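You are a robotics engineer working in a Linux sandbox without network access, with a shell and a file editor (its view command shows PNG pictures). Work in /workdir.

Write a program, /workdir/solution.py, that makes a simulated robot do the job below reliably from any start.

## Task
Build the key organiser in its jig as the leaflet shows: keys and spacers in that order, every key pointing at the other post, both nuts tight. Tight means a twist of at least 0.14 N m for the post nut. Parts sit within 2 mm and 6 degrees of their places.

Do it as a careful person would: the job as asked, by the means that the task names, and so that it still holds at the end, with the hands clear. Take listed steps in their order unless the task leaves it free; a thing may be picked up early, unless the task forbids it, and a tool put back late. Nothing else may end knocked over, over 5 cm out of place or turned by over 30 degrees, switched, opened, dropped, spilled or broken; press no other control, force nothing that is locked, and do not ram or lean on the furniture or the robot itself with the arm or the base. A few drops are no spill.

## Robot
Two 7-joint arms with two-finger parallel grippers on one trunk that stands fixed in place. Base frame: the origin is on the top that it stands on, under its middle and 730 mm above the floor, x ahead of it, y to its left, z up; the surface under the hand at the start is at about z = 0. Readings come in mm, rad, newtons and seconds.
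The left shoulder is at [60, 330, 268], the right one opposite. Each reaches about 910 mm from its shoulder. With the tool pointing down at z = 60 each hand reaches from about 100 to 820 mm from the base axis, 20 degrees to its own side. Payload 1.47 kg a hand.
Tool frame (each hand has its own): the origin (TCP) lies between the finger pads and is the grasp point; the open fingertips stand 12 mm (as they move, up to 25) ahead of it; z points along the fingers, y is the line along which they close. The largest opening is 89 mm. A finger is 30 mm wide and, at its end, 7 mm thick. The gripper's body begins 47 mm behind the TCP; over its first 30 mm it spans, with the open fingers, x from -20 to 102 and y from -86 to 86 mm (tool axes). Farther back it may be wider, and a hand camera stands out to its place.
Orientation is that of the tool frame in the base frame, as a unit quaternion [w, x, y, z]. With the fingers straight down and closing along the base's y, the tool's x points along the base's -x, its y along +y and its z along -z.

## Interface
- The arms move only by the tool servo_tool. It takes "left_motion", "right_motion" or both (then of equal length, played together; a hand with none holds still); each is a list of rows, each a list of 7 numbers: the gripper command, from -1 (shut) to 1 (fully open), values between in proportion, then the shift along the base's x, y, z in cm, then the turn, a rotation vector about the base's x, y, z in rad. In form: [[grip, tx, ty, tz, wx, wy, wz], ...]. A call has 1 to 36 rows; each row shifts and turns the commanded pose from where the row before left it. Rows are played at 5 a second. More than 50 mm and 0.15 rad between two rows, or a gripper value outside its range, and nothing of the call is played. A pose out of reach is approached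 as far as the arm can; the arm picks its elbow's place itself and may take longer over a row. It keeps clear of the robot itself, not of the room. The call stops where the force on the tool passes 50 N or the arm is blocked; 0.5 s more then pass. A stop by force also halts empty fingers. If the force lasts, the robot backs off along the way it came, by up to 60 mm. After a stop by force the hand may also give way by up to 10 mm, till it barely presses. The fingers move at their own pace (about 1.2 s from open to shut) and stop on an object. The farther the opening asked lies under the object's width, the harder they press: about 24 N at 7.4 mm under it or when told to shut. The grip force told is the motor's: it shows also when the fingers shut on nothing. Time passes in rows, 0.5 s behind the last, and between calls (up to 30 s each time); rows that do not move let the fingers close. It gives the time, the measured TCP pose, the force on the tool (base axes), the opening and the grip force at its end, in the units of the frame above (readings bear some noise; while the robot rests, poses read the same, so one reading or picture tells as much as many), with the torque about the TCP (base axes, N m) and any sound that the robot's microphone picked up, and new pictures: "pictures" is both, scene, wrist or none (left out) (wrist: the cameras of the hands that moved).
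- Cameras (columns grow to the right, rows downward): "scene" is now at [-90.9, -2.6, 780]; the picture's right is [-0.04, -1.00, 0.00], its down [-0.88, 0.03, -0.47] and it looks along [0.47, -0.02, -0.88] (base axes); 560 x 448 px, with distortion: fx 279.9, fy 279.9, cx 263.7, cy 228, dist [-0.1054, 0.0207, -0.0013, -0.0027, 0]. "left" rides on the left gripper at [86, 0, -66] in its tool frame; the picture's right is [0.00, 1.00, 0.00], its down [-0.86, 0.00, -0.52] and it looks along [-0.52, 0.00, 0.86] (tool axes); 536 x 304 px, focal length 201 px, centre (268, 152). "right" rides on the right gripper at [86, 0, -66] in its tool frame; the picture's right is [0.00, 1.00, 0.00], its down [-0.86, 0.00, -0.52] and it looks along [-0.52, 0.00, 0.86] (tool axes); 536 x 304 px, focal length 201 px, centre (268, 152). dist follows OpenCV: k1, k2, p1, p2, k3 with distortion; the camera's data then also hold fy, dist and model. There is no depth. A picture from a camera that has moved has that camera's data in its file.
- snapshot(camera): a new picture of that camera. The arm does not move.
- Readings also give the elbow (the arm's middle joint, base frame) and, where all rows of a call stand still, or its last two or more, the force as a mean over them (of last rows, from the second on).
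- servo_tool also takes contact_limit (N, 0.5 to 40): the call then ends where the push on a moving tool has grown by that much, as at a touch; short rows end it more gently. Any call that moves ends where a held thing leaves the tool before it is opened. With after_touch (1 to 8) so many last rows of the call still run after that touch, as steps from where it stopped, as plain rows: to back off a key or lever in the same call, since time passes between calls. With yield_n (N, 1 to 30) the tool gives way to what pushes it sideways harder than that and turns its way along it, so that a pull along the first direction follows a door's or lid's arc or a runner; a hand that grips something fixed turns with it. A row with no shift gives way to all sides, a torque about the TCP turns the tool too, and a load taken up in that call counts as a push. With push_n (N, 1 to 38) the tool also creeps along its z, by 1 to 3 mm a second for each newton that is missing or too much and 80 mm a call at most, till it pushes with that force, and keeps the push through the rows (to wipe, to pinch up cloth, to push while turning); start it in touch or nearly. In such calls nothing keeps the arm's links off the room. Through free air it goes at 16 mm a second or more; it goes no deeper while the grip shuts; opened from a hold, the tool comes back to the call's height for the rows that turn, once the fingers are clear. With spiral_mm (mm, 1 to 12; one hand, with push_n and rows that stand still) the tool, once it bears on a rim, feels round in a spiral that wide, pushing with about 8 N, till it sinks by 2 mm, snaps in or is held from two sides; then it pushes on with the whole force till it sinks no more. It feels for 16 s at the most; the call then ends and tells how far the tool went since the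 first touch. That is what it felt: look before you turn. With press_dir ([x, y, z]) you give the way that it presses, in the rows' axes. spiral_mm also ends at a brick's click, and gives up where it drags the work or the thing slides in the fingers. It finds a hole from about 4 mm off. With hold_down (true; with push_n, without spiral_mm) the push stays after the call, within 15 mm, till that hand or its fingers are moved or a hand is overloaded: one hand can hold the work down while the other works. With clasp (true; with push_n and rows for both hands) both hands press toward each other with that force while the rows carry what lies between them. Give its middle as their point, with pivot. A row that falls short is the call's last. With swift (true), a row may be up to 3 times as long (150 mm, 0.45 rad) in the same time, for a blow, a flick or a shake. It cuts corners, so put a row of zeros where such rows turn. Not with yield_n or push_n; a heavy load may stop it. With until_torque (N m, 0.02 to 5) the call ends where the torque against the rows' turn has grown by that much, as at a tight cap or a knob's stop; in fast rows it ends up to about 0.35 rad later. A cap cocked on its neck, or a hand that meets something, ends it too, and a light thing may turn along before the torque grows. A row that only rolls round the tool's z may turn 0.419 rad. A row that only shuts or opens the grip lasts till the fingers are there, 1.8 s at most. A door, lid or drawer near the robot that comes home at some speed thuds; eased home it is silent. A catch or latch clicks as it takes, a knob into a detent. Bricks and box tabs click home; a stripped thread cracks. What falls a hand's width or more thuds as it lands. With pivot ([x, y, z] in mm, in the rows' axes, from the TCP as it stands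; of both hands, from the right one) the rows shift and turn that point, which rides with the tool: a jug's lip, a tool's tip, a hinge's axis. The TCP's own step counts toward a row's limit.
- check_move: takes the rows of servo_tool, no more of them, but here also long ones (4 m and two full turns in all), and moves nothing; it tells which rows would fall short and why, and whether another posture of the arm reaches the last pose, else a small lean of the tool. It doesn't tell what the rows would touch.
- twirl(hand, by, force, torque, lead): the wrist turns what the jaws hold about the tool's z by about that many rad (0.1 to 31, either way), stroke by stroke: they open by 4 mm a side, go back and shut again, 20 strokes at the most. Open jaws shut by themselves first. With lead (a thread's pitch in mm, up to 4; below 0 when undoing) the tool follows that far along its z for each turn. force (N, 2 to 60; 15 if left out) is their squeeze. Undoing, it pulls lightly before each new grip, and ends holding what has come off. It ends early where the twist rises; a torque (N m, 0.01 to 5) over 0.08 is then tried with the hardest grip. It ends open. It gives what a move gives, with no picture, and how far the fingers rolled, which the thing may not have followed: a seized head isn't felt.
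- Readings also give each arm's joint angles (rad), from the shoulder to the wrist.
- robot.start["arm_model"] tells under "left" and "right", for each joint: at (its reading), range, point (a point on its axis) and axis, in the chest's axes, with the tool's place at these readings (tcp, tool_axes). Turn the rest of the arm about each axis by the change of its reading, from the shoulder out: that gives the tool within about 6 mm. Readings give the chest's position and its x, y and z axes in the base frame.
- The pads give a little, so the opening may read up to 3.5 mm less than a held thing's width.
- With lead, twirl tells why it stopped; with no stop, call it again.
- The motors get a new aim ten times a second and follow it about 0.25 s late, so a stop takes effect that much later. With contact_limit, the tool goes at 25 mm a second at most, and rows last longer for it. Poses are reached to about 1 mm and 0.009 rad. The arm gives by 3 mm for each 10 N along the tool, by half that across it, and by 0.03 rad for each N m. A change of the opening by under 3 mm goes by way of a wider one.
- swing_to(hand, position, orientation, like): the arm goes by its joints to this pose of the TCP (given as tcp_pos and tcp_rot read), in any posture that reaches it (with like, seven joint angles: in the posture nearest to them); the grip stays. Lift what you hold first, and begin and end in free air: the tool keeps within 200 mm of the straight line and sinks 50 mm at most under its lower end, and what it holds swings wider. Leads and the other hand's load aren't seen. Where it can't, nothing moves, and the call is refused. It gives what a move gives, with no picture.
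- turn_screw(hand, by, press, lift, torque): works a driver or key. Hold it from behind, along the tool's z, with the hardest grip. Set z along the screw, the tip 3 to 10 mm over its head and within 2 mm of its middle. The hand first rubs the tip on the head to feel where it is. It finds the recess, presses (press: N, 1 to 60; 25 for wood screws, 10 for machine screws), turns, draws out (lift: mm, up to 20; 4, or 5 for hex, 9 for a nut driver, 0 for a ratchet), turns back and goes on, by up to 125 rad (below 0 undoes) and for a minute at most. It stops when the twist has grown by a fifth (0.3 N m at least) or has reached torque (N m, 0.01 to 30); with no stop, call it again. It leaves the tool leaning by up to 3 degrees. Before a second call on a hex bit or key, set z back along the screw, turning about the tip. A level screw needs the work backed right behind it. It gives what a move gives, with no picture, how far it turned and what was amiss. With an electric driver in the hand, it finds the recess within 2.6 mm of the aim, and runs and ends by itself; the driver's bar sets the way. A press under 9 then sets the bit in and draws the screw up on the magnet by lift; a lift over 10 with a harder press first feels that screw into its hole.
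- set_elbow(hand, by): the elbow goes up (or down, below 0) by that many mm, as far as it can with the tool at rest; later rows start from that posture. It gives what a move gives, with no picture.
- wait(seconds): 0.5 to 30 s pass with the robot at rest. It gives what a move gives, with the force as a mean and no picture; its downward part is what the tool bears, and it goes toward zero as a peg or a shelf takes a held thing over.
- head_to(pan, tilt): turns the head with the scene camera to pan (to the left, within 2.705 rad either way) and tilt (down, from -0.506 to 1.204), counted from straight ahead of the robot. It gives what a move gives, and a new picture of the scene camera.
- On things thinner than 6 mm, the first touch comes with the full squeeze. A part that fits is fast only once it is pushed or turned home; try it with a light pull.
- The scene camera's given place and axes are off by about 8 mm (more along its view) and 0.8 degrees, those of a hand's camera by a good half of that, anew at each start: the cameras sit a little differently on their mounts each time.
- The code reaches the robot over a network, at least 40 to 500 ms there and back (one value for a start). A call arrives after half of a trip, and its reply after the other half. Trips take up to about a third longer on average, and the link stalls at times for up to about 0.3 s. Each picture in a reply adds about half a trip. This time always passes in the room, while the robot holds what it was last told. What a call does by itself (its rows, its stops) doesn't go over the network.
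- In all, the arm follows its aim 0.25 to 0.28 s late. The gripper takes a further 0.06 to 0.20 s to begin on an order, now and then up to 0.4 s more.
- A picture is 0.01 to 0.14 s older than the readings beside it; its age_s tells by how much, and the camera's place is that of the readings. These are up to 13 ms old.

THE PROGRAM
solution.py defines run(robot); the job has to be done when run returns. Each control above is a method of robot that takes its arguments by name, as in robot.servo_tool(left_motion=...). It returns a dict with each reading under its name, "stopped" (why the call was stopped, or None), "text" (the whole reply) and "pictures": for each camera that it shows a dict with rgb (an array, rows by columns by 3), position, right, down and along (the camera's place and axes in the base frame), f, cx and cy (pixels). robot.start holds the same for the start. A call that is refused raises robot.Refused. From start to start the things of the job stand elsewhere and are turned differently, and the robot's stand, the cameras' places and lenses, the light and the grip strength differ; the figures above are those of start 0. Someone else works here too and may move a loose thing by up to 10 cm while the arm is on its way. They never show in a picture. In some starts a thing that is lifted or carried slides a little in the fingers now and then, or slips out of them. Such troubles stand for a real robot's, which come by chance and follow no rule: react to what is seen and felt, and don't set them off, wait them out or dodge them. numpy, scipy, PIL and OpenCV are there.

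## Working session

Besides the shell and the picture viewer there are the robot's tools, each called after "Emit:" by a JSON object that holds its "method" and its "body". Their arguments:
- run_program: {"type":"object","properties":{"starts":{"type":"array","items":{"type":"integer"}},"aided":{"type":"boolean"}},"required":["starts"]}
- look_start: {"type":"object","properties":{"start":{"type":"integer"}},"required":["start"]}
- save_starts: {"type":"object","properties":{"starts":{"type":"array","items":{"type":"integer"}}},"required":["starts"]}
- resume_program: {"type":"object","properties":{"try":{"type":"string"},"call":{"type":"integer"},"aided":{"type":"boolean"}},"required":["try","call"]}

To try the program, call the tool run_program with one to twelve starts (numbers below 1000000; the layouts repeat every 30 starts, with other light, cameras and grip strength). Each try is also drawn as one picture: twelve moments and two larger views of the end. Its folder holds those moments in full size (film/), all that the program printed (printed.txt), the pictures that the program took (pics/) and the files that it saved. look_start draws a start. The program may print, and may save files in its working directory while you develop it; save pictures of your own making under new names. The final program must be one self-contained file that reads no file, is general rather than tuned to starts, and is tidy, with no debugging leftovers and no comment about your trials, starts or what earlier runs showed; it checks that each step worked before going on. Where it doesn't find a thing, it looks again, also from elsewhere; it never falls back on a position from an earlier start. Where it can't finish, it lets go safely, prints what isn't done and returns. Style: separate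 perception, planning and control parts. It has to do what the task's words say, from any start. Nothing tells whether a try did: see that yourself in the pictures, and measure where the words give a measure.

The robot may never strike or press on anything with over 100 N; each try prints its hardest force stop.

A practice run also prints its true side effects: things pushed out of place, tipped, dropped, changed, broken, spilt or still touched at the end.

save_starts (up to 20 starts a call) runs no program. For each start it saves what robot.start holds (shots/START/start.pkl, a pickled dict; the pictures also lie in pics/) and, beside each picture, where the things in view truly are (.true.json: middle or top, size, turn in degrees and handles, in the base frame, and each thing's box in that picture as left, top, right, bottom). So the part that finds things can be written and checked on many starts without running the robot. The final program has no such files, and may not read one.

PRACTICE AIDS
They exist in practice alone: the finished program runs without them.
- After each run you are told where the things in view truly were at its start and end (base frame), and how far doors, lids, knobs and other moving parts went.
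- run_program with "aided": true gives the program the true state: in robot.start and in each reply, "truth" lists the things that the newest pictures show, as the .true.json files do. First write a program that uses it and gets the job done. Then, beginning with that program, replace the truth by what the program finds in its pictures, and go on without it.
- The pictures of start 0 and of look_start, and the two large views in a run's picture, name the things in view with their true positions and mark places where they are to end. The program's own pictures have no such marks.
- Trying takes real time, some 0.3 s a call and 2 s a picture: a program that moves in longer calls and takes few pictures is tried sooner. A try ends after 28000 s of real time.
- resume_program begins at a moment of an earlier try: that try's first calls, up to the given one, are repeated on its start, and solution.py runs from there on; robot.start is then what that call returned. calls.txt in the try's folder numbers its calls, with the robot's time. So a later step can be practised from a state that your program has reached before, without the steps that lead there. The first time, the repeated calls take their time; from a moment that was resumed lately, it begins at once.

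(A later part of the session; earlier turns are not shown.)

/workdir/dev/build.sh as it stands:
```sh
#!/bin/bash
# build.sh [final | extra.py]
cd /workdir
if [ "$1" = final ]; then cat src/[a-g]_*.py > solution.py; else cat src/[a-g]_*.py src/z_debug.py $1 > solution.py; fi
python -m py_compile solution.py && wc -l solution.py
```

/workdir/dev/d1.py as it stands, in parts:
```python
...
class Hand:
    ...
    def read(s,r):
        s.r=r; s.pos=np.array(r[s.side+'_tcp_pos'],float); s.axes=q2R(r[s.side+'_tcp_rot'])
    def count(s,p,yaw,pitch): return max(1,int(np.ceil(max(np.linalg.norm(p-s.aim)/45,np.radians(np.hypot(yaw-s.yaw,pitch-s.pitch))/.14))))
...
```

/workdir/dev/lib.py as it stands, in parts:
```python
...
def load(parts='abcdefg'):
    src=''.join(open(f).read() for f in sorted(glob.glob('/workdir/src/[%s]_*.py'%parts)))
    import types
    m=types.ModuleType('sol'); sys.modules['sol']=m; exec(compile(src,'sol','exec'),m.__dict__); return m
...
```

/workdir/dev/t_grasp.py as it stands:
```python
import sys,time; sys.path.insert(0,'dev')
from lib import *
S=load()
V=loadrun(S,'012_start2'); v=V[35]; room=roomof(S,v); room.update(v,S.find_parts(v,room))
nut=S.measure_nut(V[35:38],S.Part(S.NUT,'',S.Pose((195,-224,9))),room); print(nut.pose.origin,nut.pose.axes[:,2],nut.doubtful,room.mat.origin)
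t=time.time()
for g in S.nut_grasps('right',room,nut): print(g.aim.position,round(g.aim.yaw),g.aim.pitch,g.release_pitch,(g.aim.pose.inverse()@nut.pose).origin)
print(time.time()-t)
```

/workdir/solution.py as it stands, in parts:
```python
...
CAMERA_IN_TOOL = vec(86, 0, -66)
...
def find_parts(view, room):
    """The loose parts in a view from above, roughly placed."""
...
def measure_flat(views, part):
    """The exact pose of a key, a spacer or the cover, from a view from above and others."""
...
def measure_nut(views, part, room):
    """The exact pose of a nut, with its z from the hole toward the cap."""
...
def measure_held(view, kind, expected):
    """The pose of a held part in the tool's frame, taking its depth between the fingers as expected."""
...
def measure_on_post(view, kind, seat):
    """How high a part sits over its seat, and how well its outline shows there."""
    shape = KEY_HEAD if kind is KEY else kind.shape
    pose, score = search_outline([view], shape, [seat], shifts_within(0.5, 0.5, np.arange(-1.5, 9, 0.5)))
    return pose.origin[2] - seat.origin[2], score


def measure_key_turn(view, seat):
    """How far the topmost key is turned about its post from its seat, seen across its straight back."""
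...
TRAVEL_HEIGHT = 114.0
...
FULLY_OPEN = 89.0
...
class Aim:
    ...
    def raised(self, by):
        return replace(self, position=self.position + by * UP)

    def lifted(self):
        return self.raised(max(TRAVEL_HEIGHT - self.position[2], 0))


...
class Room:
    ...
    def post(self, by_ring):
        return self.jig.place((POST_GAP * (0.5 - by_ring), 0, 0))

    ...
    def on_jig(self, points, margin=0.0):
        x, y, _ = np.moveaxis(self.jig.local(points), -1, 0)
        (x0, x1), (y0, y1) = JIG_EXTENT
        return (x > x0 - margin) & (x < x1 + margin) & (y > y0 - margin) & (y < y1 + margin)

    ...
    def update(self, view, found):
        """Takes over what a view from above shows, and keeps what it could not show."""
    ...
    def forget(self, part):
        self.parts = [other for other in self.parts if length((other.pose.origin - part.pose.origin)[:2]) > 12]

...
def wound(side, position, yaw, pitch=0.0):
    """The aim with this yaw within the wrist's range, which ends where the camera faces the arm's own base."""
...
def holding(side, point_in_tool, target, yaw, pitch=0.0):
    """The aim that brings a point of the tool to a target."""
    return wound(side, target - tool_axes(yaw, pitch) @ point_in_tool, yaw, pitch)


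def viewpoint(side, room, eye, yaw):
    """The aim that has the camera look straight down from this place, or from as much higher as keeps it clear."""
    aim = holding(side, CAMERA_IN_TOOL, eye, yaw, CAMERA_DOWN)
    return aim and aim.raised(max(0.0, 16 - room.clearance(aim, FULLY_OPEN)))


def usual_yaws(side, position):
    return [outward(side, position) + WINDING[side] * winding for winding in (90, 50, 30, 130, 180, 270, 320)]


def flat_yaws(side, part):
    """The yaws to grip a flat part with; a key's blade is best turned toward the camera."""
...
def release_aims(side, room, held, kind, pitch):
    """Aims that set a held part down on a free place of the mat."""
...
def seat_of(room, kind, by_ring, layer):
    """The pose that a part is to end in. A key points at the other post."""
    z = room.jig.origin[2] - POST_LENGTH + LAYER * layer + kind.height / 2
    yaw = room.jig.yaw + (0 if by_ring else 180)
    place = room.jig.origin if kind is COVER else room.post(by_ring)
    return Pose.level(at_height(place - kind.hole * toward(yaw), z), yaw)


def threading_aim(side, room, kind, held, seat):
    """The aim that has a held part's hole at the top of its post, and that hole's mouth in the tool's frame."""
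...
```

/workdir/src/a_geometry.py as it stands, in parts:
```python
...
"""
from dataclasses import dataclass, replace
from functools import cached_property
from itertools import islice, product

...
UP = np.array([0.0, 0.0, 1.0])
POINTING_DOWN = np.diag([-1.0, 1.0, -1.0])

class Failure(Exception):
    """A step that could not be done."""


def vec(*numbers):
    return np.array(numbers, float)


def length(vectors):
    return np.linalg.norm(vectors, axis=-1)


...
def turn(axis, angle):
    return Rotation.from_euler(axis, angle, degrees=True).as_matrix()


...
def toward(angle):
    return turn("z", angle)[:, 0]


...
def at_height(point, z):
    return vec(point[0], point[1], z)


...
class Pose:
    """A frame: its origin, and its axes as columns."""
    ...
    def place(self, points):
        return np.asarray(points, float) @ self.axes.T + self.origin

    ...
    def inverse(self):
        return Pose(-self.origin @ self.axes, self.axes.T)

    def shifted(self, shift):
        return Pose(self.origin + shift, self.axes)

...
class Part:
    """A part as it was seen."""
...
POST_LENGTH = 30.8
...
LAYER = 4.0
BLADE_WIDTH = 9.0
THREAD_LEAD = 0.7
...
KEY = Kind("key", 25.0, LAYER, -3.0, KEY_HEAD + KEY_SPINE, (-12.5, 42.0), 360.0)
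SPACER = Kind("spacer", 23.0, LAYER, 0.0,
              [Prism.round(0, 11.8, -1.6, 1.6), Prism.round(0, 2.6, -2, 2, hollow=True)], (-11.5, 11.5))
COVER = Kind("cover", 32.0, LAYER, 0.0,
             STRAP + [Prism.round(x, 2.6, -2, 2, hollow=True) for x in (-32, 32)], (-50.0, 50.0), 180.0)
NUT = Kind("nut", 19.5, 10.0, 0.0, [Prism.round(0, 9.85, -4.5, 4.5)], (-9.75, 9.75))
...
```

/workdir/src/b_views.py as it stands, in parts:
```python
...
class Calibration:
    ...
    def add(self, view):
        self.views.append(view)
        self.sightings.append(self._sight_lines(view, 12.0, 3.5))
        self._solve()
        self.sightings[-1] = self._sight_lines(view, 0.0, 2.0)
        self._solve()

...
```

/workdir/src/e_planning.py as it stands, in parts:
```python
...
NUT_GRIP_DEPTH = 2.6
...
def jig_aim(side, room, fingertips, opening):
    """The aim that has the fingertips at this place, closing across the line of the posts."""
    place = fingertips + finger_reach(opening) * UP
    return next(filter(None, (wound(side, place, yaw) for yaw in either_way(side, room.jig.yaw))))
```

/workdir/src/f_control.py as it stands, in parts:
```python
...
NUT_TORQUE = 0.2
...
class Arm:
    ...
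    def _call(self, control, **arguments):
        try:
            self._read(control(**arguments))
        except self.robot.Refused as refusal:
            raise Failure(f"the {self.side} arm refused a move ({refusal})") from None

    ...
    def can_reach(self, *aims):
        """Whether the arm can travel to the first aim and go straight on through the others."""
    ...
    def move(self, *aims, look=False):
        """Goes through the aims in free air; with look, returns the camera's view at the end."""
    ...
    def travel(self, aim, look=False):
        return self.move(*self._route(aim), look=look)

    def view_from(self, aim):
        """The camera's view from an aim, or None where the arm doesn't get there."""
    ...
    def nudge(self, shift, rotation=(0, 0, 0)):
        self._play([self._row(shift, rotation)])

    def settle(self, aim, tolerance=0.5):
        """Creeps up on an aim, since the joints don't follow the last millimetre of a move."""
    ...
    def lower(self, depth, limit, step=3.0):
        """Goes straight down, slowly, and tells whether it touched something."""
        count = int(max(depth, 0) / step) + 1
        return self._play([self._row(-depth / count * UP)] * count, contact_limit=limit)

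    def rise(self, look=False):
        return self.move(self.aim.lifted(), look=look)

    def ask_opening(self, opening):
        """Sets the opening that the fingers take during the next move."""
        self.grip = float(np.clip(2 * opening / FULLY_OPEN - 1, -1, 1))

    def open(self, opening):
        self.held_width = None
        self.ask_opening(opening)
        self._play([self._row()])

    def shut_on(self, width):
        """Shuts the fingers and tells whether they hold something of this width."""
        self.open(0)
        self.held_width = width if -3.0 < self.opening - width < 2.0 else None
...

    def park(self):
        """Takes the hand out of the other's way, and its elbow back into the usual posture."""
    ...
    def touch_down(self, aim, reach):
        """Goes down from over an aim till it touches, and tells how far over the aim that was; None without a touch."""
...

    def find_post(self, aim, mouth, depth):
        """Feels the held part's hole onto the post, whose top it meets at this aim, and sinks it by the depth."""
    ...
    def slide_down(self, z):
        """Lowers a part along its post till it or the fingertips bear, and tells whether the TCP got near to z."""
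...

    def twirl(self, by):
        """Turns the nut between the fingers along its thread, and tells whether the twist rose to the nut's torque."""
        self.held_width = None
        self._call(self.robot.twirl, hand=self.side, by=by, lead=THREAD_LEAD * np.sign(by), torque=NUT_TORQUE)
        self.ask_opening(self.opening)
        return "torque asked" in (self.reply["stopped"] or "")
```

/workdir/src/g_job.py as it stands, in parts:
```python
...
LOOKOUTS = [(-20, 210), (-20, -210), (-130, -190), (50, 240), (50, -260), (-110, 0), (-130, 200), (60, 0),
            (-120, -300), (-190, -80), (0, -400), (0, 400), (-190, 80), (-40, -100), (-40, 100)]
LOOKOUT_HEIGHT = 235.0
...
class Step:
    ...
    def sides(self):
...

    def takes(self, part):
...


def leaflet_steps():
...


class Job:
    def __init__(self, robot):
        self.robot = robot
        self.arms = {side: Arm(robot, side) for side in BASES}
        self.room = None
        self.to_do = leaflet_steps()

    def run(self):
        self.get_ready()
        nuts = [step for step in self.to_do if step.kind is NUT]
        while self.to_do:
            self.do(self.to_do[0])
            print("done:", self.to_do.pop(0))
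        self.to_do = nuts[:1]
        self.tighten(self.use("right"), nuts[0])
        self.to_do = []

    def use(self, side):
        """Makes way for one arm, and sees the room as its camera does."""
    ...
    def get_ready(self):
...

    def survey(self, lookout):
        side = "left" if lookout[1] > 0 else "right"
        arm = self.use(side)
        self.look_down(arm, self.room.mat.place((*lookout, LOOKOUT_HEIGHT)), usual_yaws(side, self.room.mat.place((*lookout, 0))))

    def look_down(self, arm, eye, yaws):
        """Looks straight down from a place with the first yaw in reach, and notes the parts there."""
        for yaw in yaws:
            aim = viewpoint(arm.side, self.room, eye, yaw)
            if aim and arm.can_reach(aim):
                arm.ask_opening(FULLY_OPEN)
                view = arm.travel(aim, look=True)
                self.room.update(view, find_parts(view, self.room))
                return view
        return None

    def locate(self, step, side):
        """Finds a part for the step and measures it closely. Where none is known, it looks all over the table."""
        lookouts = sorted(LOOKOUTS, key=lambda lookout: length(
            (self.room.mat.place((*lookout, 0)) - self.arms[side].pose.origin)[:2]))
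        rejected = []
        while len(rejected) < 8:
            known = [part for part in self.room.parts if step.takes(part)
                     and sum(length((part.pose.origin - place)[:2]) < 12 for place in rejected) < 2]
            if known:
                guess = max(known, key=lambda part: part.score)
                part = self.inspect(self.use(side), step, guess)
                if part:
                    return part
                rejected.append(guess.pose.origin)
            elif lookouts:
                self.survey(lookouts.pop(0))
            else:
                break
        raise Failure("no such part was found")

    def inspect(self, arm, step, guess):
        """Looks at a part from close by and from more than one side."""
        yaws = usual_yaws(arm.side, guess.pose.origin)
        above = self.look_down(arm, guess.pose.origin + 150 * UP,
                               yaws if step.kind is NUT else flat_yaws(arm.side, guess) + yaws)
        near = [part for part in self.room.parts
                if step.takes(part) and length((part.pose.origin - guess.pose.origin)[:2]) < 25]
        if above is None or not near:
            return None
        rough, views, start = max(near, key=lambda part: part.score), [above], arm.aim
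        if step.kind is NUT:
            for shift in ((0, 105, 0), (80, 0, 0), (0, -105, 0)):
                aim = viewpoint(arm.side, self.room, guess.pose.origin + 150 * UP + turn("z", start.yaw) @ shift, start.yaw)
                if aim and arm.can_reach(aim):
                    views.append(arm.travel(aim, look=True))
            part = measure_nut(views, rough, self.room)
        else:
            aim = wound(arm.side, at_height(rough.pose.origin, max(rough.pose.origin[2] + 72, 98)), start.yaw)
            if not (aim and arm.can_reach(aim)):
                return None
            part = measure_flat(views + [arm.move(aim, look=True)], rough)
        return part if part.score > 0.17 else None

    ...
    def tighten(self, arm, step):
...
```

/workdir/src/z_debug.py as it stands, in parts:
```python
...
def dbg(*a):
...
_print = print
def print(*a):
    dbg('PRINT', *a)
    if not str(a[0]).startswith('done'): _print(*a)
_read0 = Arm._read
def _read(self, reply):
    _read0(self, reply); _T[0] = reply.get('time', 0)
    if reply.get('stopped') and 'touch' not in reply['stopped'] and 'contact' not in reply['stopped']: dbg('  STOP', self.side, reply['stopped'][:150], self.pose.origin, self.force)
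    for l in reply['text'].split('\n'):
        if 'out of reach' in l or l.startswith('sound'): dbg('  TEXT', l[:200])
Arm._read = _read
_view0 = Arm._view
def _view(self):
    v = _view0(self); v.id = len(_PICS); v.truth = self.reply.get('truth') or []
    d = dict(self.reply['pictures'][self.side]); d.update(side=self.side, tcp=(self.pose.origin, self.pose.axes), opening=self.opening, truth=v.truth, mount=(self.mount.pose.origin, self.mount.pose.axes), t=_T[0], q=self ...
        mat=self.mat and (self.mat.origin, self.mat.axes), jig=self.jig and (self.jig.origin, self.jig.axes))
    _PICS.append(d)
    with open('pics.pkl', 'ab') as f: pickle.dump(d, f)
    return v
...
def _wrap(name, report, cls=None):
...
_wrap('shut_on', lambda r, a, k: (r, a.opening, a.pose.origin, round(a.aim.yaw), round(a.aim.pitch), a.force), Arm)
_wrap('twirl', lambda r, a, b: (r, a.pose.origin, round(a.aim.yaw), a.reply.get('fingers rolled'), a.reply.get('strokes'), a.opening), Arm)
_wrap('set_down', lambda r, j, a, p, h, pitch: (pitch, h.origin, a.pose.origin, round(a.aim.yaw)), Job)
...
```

```bash
cd /workdir && python - <<'E'
def sub(f, a, b):
    s=open(f).read(); assert s.count(a)>=1, (f,a); open(f,'w').write(s.replace(a,b,1))
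sub('src/a_geometry.py','from dataclasses import dataclass, replace\n','from contextlib import suppress\nfrom dataclasses import astuple, dataclass, replace\n')
sub('src/a_geometry.py','''class Failure(Exception):
    """A step that could not be done."""
''','''class Failure(Exception):
    """Something went wrong that another try may mend."""


class DeadEnd(Exception):
    """The job can't go on."""
''')
s=open('src/f_control.py').read()
s=s[:s.index('    def twirl(self, by):')]+'''    def _twirl(self, by):
        self.held_width = None
        self._call(self.robot.twirl, hand=self.side, by=by, lead=float(np.copysign(THREAD_LEAD, by)), torque=NUT_TORQUE)
        self.ask_opening(self.opening)

    def screw(self, most):
        """Screws the nut between the fingers down by so many rad at most, and tells whether it came tight."""
        while most > 1:
            self._twirl(min(most, 31))
            if self.reply["stopped"]:
                return "torque asked" in self.reply["stopped"]
            most -= max(abs(self.reply["fingers rolled"]), 1)
        return False

    def unscrew(self, by):
        self._twirl(-by)
'''
open('src/f_control.py','w').write(s)

s=open('src/g_job.py').read()
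s=s.replace('''        self.to_do = leaflet_steps()

    def run(self):
        self.get_ready()
        nuts = [step for step in self.to_do if step.kind is NUT]
        while self.to_do:
            self.do(self.to_do[0])
            print("done:", self.to_do.pop(0))
        self.to_do = nuts[:1]
        self.tighten(self.use("right"), nuts[0])
        self.to_do = []
''','''        self.failed_aims = []
        *flats, cover, first_nut, second_nut = leaflet_steps()
        self.to_do = ([("find the work", self.get_ready)]
                      + [(f"put the {step}", partial(self.do, step)) for step in flats]
                      + [("line up the keys", lambda: self.line_up_keys(self.use("left")))]
                      + [(f"put the {step}", partial(self.do, step)) for step in (cover, first_nut, second_nut)]
                      + [("check that the first nut is still tight", partial(self.retighten, first_nut))])

    def run(self):
        while self.to_do:
            name, action = self.to_do[0]
            action()
            self.to_do.pop(0)
            print("done:", name)
''')
a=s.index('    def survey(self, lookout):'); 
s=s[:a]+'''    def survey(self, lookout):
        side = "left" if lookout[1] > 0 else "right"
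        arm = self.use(side)
        eye = self.room.mat.place((*lookout, LOOKOUT_HEIGHT))
        self.look_down(arm, eye, usual_yaws(side, eye))

    def look_down(self, arm, eye, yaws):
        """Looks straight down from a place with the first yaw in reach, and notes the parts there."""
        arm.ask_opening(FULLY_OPEN)
        for yaw in yaws:
            view = arm.view_from(viewpoint(arm.side, self.room, eye, yaw))
            if view:
                self.room.update(view, find_parts(view, self.room))
                return view
        return None

    def locate(self, step, side):
        """Finds a part for the step and measures it closely. Where none is known, it looks all over the table."""
        lookouts = sorted(LOOKOUTS, key=lambda lookout: length(
            (self.room.mat.place((*lookout, 0)) - self.arms[side].pose.origin)[:2]))
        rejected = []
        while len(rejected) < 8:
            known = [part for part in self.room.parts if step.takes(part)
                     and sum(length((part.pose.origin - place)[:2]) < 12 for place in rejected) < 2]
            if known:
                guess = max(known, key=lambda part: part.score + self.room.on_jig(part.pose.origin, 15))
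                part = self.inspect(self.use(side), step, guess)
                if part:
                    return part
                rejected.append(guess.pose.origin)
            elif lookouts:
                self.survey(lookouts.pop(0))
            else:
                break
        raise Failure("no such part was found")

    def inspect(self, arm, step, guess):
        """Looks at a part from close by and from more than one side."""
        eye, yaws = guess.pose.origin + 150 * UP, usual_yaws(arm.side, guess.pose.origin)
        above = self.look_down(arm, eye, yaws if step.kind is NUT else flat_yaws(arm.side, guess) + yaws)
        near = [part for part in self.room.parts
                if step.takes(part) and length((part.pose.origin - guess.pose.origin)[:2]) < 25]
        if above is None or not near:
            return None
        rough, yaw = max(near, key=lambda part: part.score), arm.aim.yaw
        if step.kind is NUT:
            aside = [arm.view_from(viewpoint(arm.side, self.room, eye + turn("z", yaw) @ shift, yaw))
                     for shift in ((0, 105, 0), (80, 0, 0), (0, -105, 0))]
            part = measure_nut([above, *filter(None, aside)], rough, self.room)
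        else:
            close = arm.view_from(wound(arm.side, at_height(rough.pose.origin, max(rough.pose.origin[2] + 84, 108)), yaw))
            part = close and measure_flat([above, close], rough)
        return part if part and part.score > 0.17 else None

    # ---- handling parts

    def do(self, step):
        """Tries a step till it has worked. A try that only readies the part doesn't count as a failure."""
        failures = 0
        for _ in range(24):
            arm = self.arms[step.sides[failures % 3 == 2]]
            try:
                if self.attempt(step, arm.side):
                    return
            except Slipped as slip:
                print(f"{step}: {slip}")
                self.let_go(arm)
                self.look_down(arm, at_height(arm.pose.origin, 215), usual_yaws(arm.side, arm.pose.origin))
            except Failure as failure:
                print(f"{step}: {failure}")
                self.let_go(arm)
                failures += 1
                if failures == 8:
                    break
        raise DeadEnd("it did not work in several tries")

    def attempt(self, step, side):
        part = self.locate(step, side)
        arm = self.use(side)
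        grasp = self.choose_grasp(arm, part)
        self.failed_aims.append(grasp.aim)
        held = self.pick(arm, part, grasp)
        self.failed_aims.pop()
        if grasp.release_pitch is not None:
            self.set_down(arm, part, held, grasp.release_pitch)
            return False
        return self.mount(arm, step, part, held)

    def choose_grasp(self, arm, part):
        """The best grip in reach; one that has failed before comes last."""
        plan = nut_grasps if part.kind is NUT else flat_grasps
        for avoided in (self.failed_aims, []):
            for grasp in islice(plan(arm.side, self.room, part), 150):
                if not any(map(grasp.aim.is_like, avoided)) and arm.can_reach(grasp.aim.raised(-3)):
                    return grasp
        raise Failure(f"the {arm.side} hand can't get at it")

    def pick(self, arm, part, grasp):
        """Grips a part and lifts it; returns its pose in the tool's frame."""
        self.descend(arm, grasp.aim, grasp.width + grasp.spare)
        if not arm.shut_on(grasp.width):
            arm.open(grasp.width + grasp.spare)
            raise Failure("the fingers did not get it")
        held = arm.pose.inverse() @ part.pose
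        self.room.forget(part)
        arm.nudge(3 * UP)
        arm.move(grasp.aim.lifted())
        square = POINTING_DOWN if part.kind is COVER else held.axes
        return Pose(held.origin * (1, 0, 1), square)

    @staticmethod
    def descend(arm, aim, opening, depth=16):
        """Brings the open fingers down around something, feeling for what may be in their way."""
        arm.ask_opening(opening)
        above = aim.raised(depth)
        if length((arm.pose.origin - above.position)[:2]) < 8 and abs(arm.aim.yaw - above.yaw) < 20:
            arm.move(replace(above, position=at_height(above.position, max(arm.pose.origin[2], above.position[2]))), above)
        else:
            arm.travel(above)
        arm.settle(above, 1.0)
        arm.lower(arm.pose.origin[2] - aim.position[2] - 2, 5)
        if arm.pose.origin[2] > aim.position[2] + 4.5:
            raise Failure("the fingers did not get all the way down")
        arm.settle(aim)

    def set_down(self, arm, part, held, pitch=0.0):
        """Lays the held part on a free place of the mat."""
        for aim in release_aims(arm.side, self.room, held, part.kind, pitch):
            if arm.can_reach(aim.raised(1), replace(aim, pitch=-15).raised(12)):
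                arm.travel(aim.raised(14))
                arm.lower(16, 3, step=2.0)
                pose = arm.pose @ held
                arm.open(arm.opening + 14)
                arm.rise()
                self.room.parts.append(replace(part, pose=pose, score=2.0))
                return
        raise Failure("there is no place to set it down")

    def let_go(self, arm):
        """Leaves the hand empty and clear of the work, whatever has gone wrong."""
        try:
            arm.rise()
            if arm.held_width:
                self.set_down(arm, Part(SPACER, "", Pose()), Pose((0, 0, 22), POINTING_DOWN))
                self.room.parts.pop()
        except Failure as failure:
            print(failure)

    # ---- work at the jig

    def mount(self, arm, step, part, held):
        """Puts the held part on its post, and tells whether it did; a part that is badly held is set down."""
        kind, seat = step.kind, seat_of(self.room, step.kind, step.by_ring, step.layer)
        aim, _ = threading_aim(arm.side, self.room, kind, held, seat)
        held_now = aim and self.check_grip(arm, kind, held, aim)
        if not held_now:
            self.set_down(arm, part, held)
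            return False
        if not self.thread(arm, kind, held_now, seat):
            arm.rise()
            self.set_down(arm, part, held)
            raise Failure("its hole did not go over the post")
        self.room.stack_height = LAYER * step.layer + kind.height
        if kind is NUT:
            self.screw_down(arm, seat)
            return True
        arm.slide_down(seat.origin[2] + held.origin[2])
        arm.open(kind.width + 7)
        if self.height_on_post(arm, kind, seat) > 2.6:
            self.press_home(arm, kind, seat)
        if kind is KEY:
            self.check_key(arm, seat, upside_down=held.axes[2, 2] > 0)
        return True

    @staticmethod
    def check_grip(arm, kind, held, aim):
        """Carries the part over its post and sees how it lies in the fingers; None if it has slid there."""
        seen, score = measure_held(arm.travel(aim.raised(16), look=True), kind, held)
        if abs(seen.origin[0] - held.origin[0]) > 1.7 or score < 0.1:
            print(f"the {kind.name} has slid in the fingers")
            return None
        return Pose((0.7 * held.origin + 0.3 * seen.origin) * (1, 0, 1), seen.axes if kind is KEY else held.axes)

    def thread(self, arm, kind, held, seat):
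        """Gets the held part's hole over the post. A nut sinks so little that the post's top is felt for first."""
        aim, mouth = threading_aim(arm.side, self.room, kind, held, seat)
        if kind is NUT:
            beside = replace(aim, position=aim.position + 5.5 * aim.pose.axes[:, 1])
            arm.move(beside.raised(6))
            height = arm.touch_down(beside, 4.0)
            if height is None:
                return False
            aim = aim.raised(height)
            arm.nudge(3 * UP)
        arm.move(aim.raised(5))
        arm.settle(aim.raised(3.5), 0.8)
        return arm.find_post(aim, mouth, 1.2 if kind is NUT else 2.0)

    def height_on_post(self, arm, kind, seat):
        """Lifts the hand off a part, and sees how high that sits over its seat."""
        height, score = measure_on_post(arm.rise(look=True), kind, seat)
        for yaw in usual_yaws(arm.side, seat.origin)[:3]:
            if score > 0.18:
                break
            view = arm.view_from(wound(arm.side, at_height(seat.origin, TRAVEL_HEIGHT + 10), yaw))
            height, score = measure_on_post(view, kind, seat) if view else (height, score)
        if score <= 0.18:
            raise Failure("it is not on its post")
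        return height

    def press_home(self, arm, kind, seat):
        """Pushes down a part that sticks, with a fingertip on each side of its post."""
        aim = jig_aim(arm.side, self.room, seat.place((kind.hole, 0, kind.height / 2)), 12)
        arm.ask_opening(12)
        arm.travel(aim.lifted())
        arm.settle(aim.lifted(), 1.0)
        home = arm.slide_down(aim.position[2] - 1)
        arm.rise()
        if not home:
            raise DeadEnd(f"the {kind.name} sticks on its post")

    def check_key(self, arm, seat, upside_down):
        """Sees that the topmost key points at the other post, and turns it there if it doesn't."""
        if upside_down:
            seat = seat @ Pose(axes=turn("x", 180))
        for _ in range(3):
            yaw = arm.aim.yaw
            aim = holding(arm.side, CAMERA_IN_TOOL, seat.place((25, -75, 0)) + 125 * UP - 30 * toward(yaw), yaw)
            view = arm.view_from(aim and aim.lifted())
            turned = abs(measure_key_turn(view, seat)[0]) if view else 10
            if turned < 4:
                return
            self.line_up_keys(arm, turned)

    def line_up_keys(self, arm, turned=5.0):
        """Pinches the blades lightly between the posts, which turns them all into line."""
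        opening = BLADE_WIDTH + 8 + 90 * np.sin(np.radians(turned))
        aim = jig_aim(arm.side, self.room, self.room.jig.origin - (POST_LENGTH - 1) * UP, BLADE_WIDTH)
        for wider in (0, 15, 30):
            with suppress(Failure):
                self.descend(arm, aim, opening + wider, depth=34)
                arm.open(BLADE_WIDTH - 1)
                in_line = arm.opening < BLADE_WIDTH + 2.5
                arm.open(BLADE_WIDTH + 10)
                if in_line:
                    arm.rise()
                    return
            arm.rise()
        print("the keys could not be pinched into line")

    def screw_down(self, arm, seat, most=48):
        """Turns the nut between the fingers till it is tight, and sees that it has then come down on the cover."""
        for _ in range(4):
            tight = arm.screw(most)
            arm.open(NUT.width + 12)
            height = self.height_on_post(arm, NUT, seat)
            if tight and height < 2.6:
                return
            self.reach_for_nut(arm, seat.shifted(height * UP))
            if tight:
                arm.unscrew(3)
        raise DeadEnd("the nut does not come tight")

    def reach_for_nut(self, arm, pose):
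        aim = jig_aim(arm.side, self.room, pose.origin - (NUT_GRIP_DEPTH - 1) * UP, NUT.width)
        try:
            self.descend(arm, aim, NUT.width + 12)
        except Failure as failure:
            raise DeadEnd(f"the nut on the post is out of reach ({failure})") from None

    def retighten(self, step):
        """The second nut presses the stack together, which may slacken the first."""
        arm = self.use(step.sides[0])
        seat = seat_of(self.room, NUT, step.by_ring, step.layer)
        self.reach_for_nut(arm, seat)
        self.screw_down(arm, seat, most=8)


def run(robot):
    job = Job(robot)
    try:
        job.run()
    except (Failure, DeadEnd, robot.Refused) as failure:
        print("stopped:", failure)
        print("not done:", "; ".join(name for name, _ in job.to_do))
    for arm in job.arms.values():
        job.let_go(arm)
        arm.park()
'''
open('src/g_job.py','w').write(s)
sub('src/a_geometry.py','from functools import cached_property\n','from functools import cached_property, partial\n')
sub('src/g_job.py','at_height(rough.pose.origin, max(rough.pose.origin[2] + 84, 108))','at_height(rough.pose.origin, max(rough.pose.origin[2] + 72, 98))')
s=open('src/z_debug.py').read()
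s=s.replace("'contact' not in reply['stopped']:","'as much as was asked' not in reply['stopped']:").replace("load=self.load and self.load.name","load=self.held_width")
s=s.replace("""_wrap('twirl', lambda r, a, b: (r,""","""_wrap('touch_down', lambda r, a, aim, h: (r, a.force), Arm)
_wrap('line_up_keys', lambda r, j, a, *t: (t,), Job)
_wrap('press_home', lambda r, j, a, *t: (), Job)
_wrap('open', lambda r, a, w: (w, a.opening, a.pose.origin, a.force), Arm) if 1 else None
_wrap('_twirl', lambda r, a, b: (b, a.force, a.reply.get(a.side + '_ft_torque'),""")
s=s.replace("if not str(a[0]).startswith('done'): _print(*a)","if not str(a[0]).startswith('done'): _print('[%d]' % _T[0], *a)")
s=s.replace("""    for l in reply['text'].split('\\n'):
        if 'out of reach' in l or l.startswith('sound'): dbg('  TEXT', l[:200])""","""    for l in reply['text'].split('\\n'):
        if 'out of reach' in l or 'sound' in l or 'heard' in l or 'microphone' in l: dbg('  TEXT', l[:200])""")
open('src/z_debug.py','w').write(s)
E
dev/build.sh; python -m pyflakes solution.py 2>/dev/null | head; grep -n "def _route" -A6 src/f_control.py
```

```text
1707 solution.py
91:    def _route(self, aim):
92-        """Up, across and down."""
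93-        here, height = self.aim, max(aim.position[2], TRAVEL_HEIGHT)
94-        route = [here.lifted()] if here.position[2] < TRAVEL_HEIGHT - 8 else []
95-        return route + [replace(aim, position=at_height(aim.position, height))] + [aim] * int(height > aim.position[2])
96-
97-    def can_reach(self, *aims):
```

```bash
cd /workdir && cat > dev/lint.py <<'E'
"""undefined names, unknown attributes, unused definitions, long lines"""
import ast,builtins,glob,re,sys
src=''.join(open(f).read() for f in sorted(glob.glob('/workdir/src/[a-g]_*.py')))
tree=ast.parse(src)
top=set(dir(builtins))
for n in tree.body:
    if isinstance(n,(ast.FunctionDef,ast.ClassDef)): top.add(n.name)
    elif isinstance(n,(ast.Import,ast.ImportFrom)): top|={(a.asname or a.name) for a in n.names}
    elif isinstance(n,ast.Assign): top|={x.id for t in n.targets for x in ast.walk(t) if isinstance(x,ast.Name)}
def check(fn):
    loc={a.arg for x in ast.walk(fn) if isinstance(x,ast.arguments) for a in x.args+x.kwonlyargs+[y for y in (x.vararg,x.kwarg) if y]}
    st={x.id for x in ast.walk(fn) if isinstance(x,ast.Name) and isinstance(x.ctx,ast.Store)}
    loc|=st|{x.name for x in ast.walk(fn) if isinstance(x,(ast.FunctionDef,ast.ExceptHandler)) and x.name}
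    ld={x.id for x in ast.walk(fn) if isinstance(x,ast.Name) and isinstance(x.ctx,ast.Load)}
    for n in ld-loc-top: print('undefined',n,'in',fn.name)
    for n in (st|{a.arg for a in fn.args.args})-ld-{'_','self','cls'}: print('unused local',n,'in',fn.name)
for n in tree.body:
    if isinstance(n,ast.FunctionDef): check(n)
    if isinstance(n,ast.ClassDef):
        for m in n.body:
            if isinstance(m,ast.FunctionDef): check(m)
defs={x.name for x in ast.walk(tree) if isinstance(x,(ast.FunctionDef,ast.ClassDef))}|{x.attr for x in ast.walk(tree) if isinstance(x,ast.Attribute) and isinstance(x.ctx,ast.Store)}|{x.target.id for x in ast.walk(tree) if isinstance(x,ast.AnnAssign)}|{t.id for c in tree.body if isinstance(c,ast.ClassDef) for x in c.body if isinstance(x,ast.Assign) for t in x.targets}
for x in ast.walk(tree):
    if isinstance(x,ast.Attribute) and isinstance(x.value,ast.Name) and x.value.id in('self','arm','room','grasp','aim','part','view','job','step','kind','seat','held') and x.attr not in defs: print('unknown attr',x.value.id,x.attr,x.lineno)
for n in (top-set(dir(builtins)))|defs:
    if len(re.findall(r'\b'+n+r'\b',src))<2 and not n.startswith('__'): print('unused',n)
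print('long lines',[i+1 for i,l in enumerate(src.split('\n')) if len(l)>120])
E
python dev/lint.py; python dev/t_grasp.py | head -12
```

```text
long lines [806, 807, 1073, 1091, 1407, 1473]
[ 194.59 -223.76   10.65] [1.   0.04 0.  ] True [349.26  45.95  15.89]
[ 182.6  -224.26   30.67] -178 0 0 [12.    0.   20.02]
[ 182.6  -224.26   30.67] 2 0 0 [-12.     0.    20.02]
[ 180.6  -224.35   30.67] 2 0 0 [-14.     0.    20.02]
[ 180.6  -224.35   30.67] -178 0 0 [14.    0.   20.02]
[ 176.33 -224.53   29.28] 2 -12 -12 [-14.    -0.    22.02]
[ 185.07 -224.16   33.15] -178 -12 -12 [14.    0.   20.02]
[ 186.26 -224.11   33.62] 2 15 15 [-14.    -0.    20.02]
[ 188.29 -224.02   34.26] -178 -20 -20 [14.   -0.   20.02]
[ 192.48 -223.84   34.99] 2 30 30 [-14.     0.    20.03]
[ 198.84 -223.58   34.71] 2 45 45 [-14.    -0.    20.03]
1.4023864269256592
```

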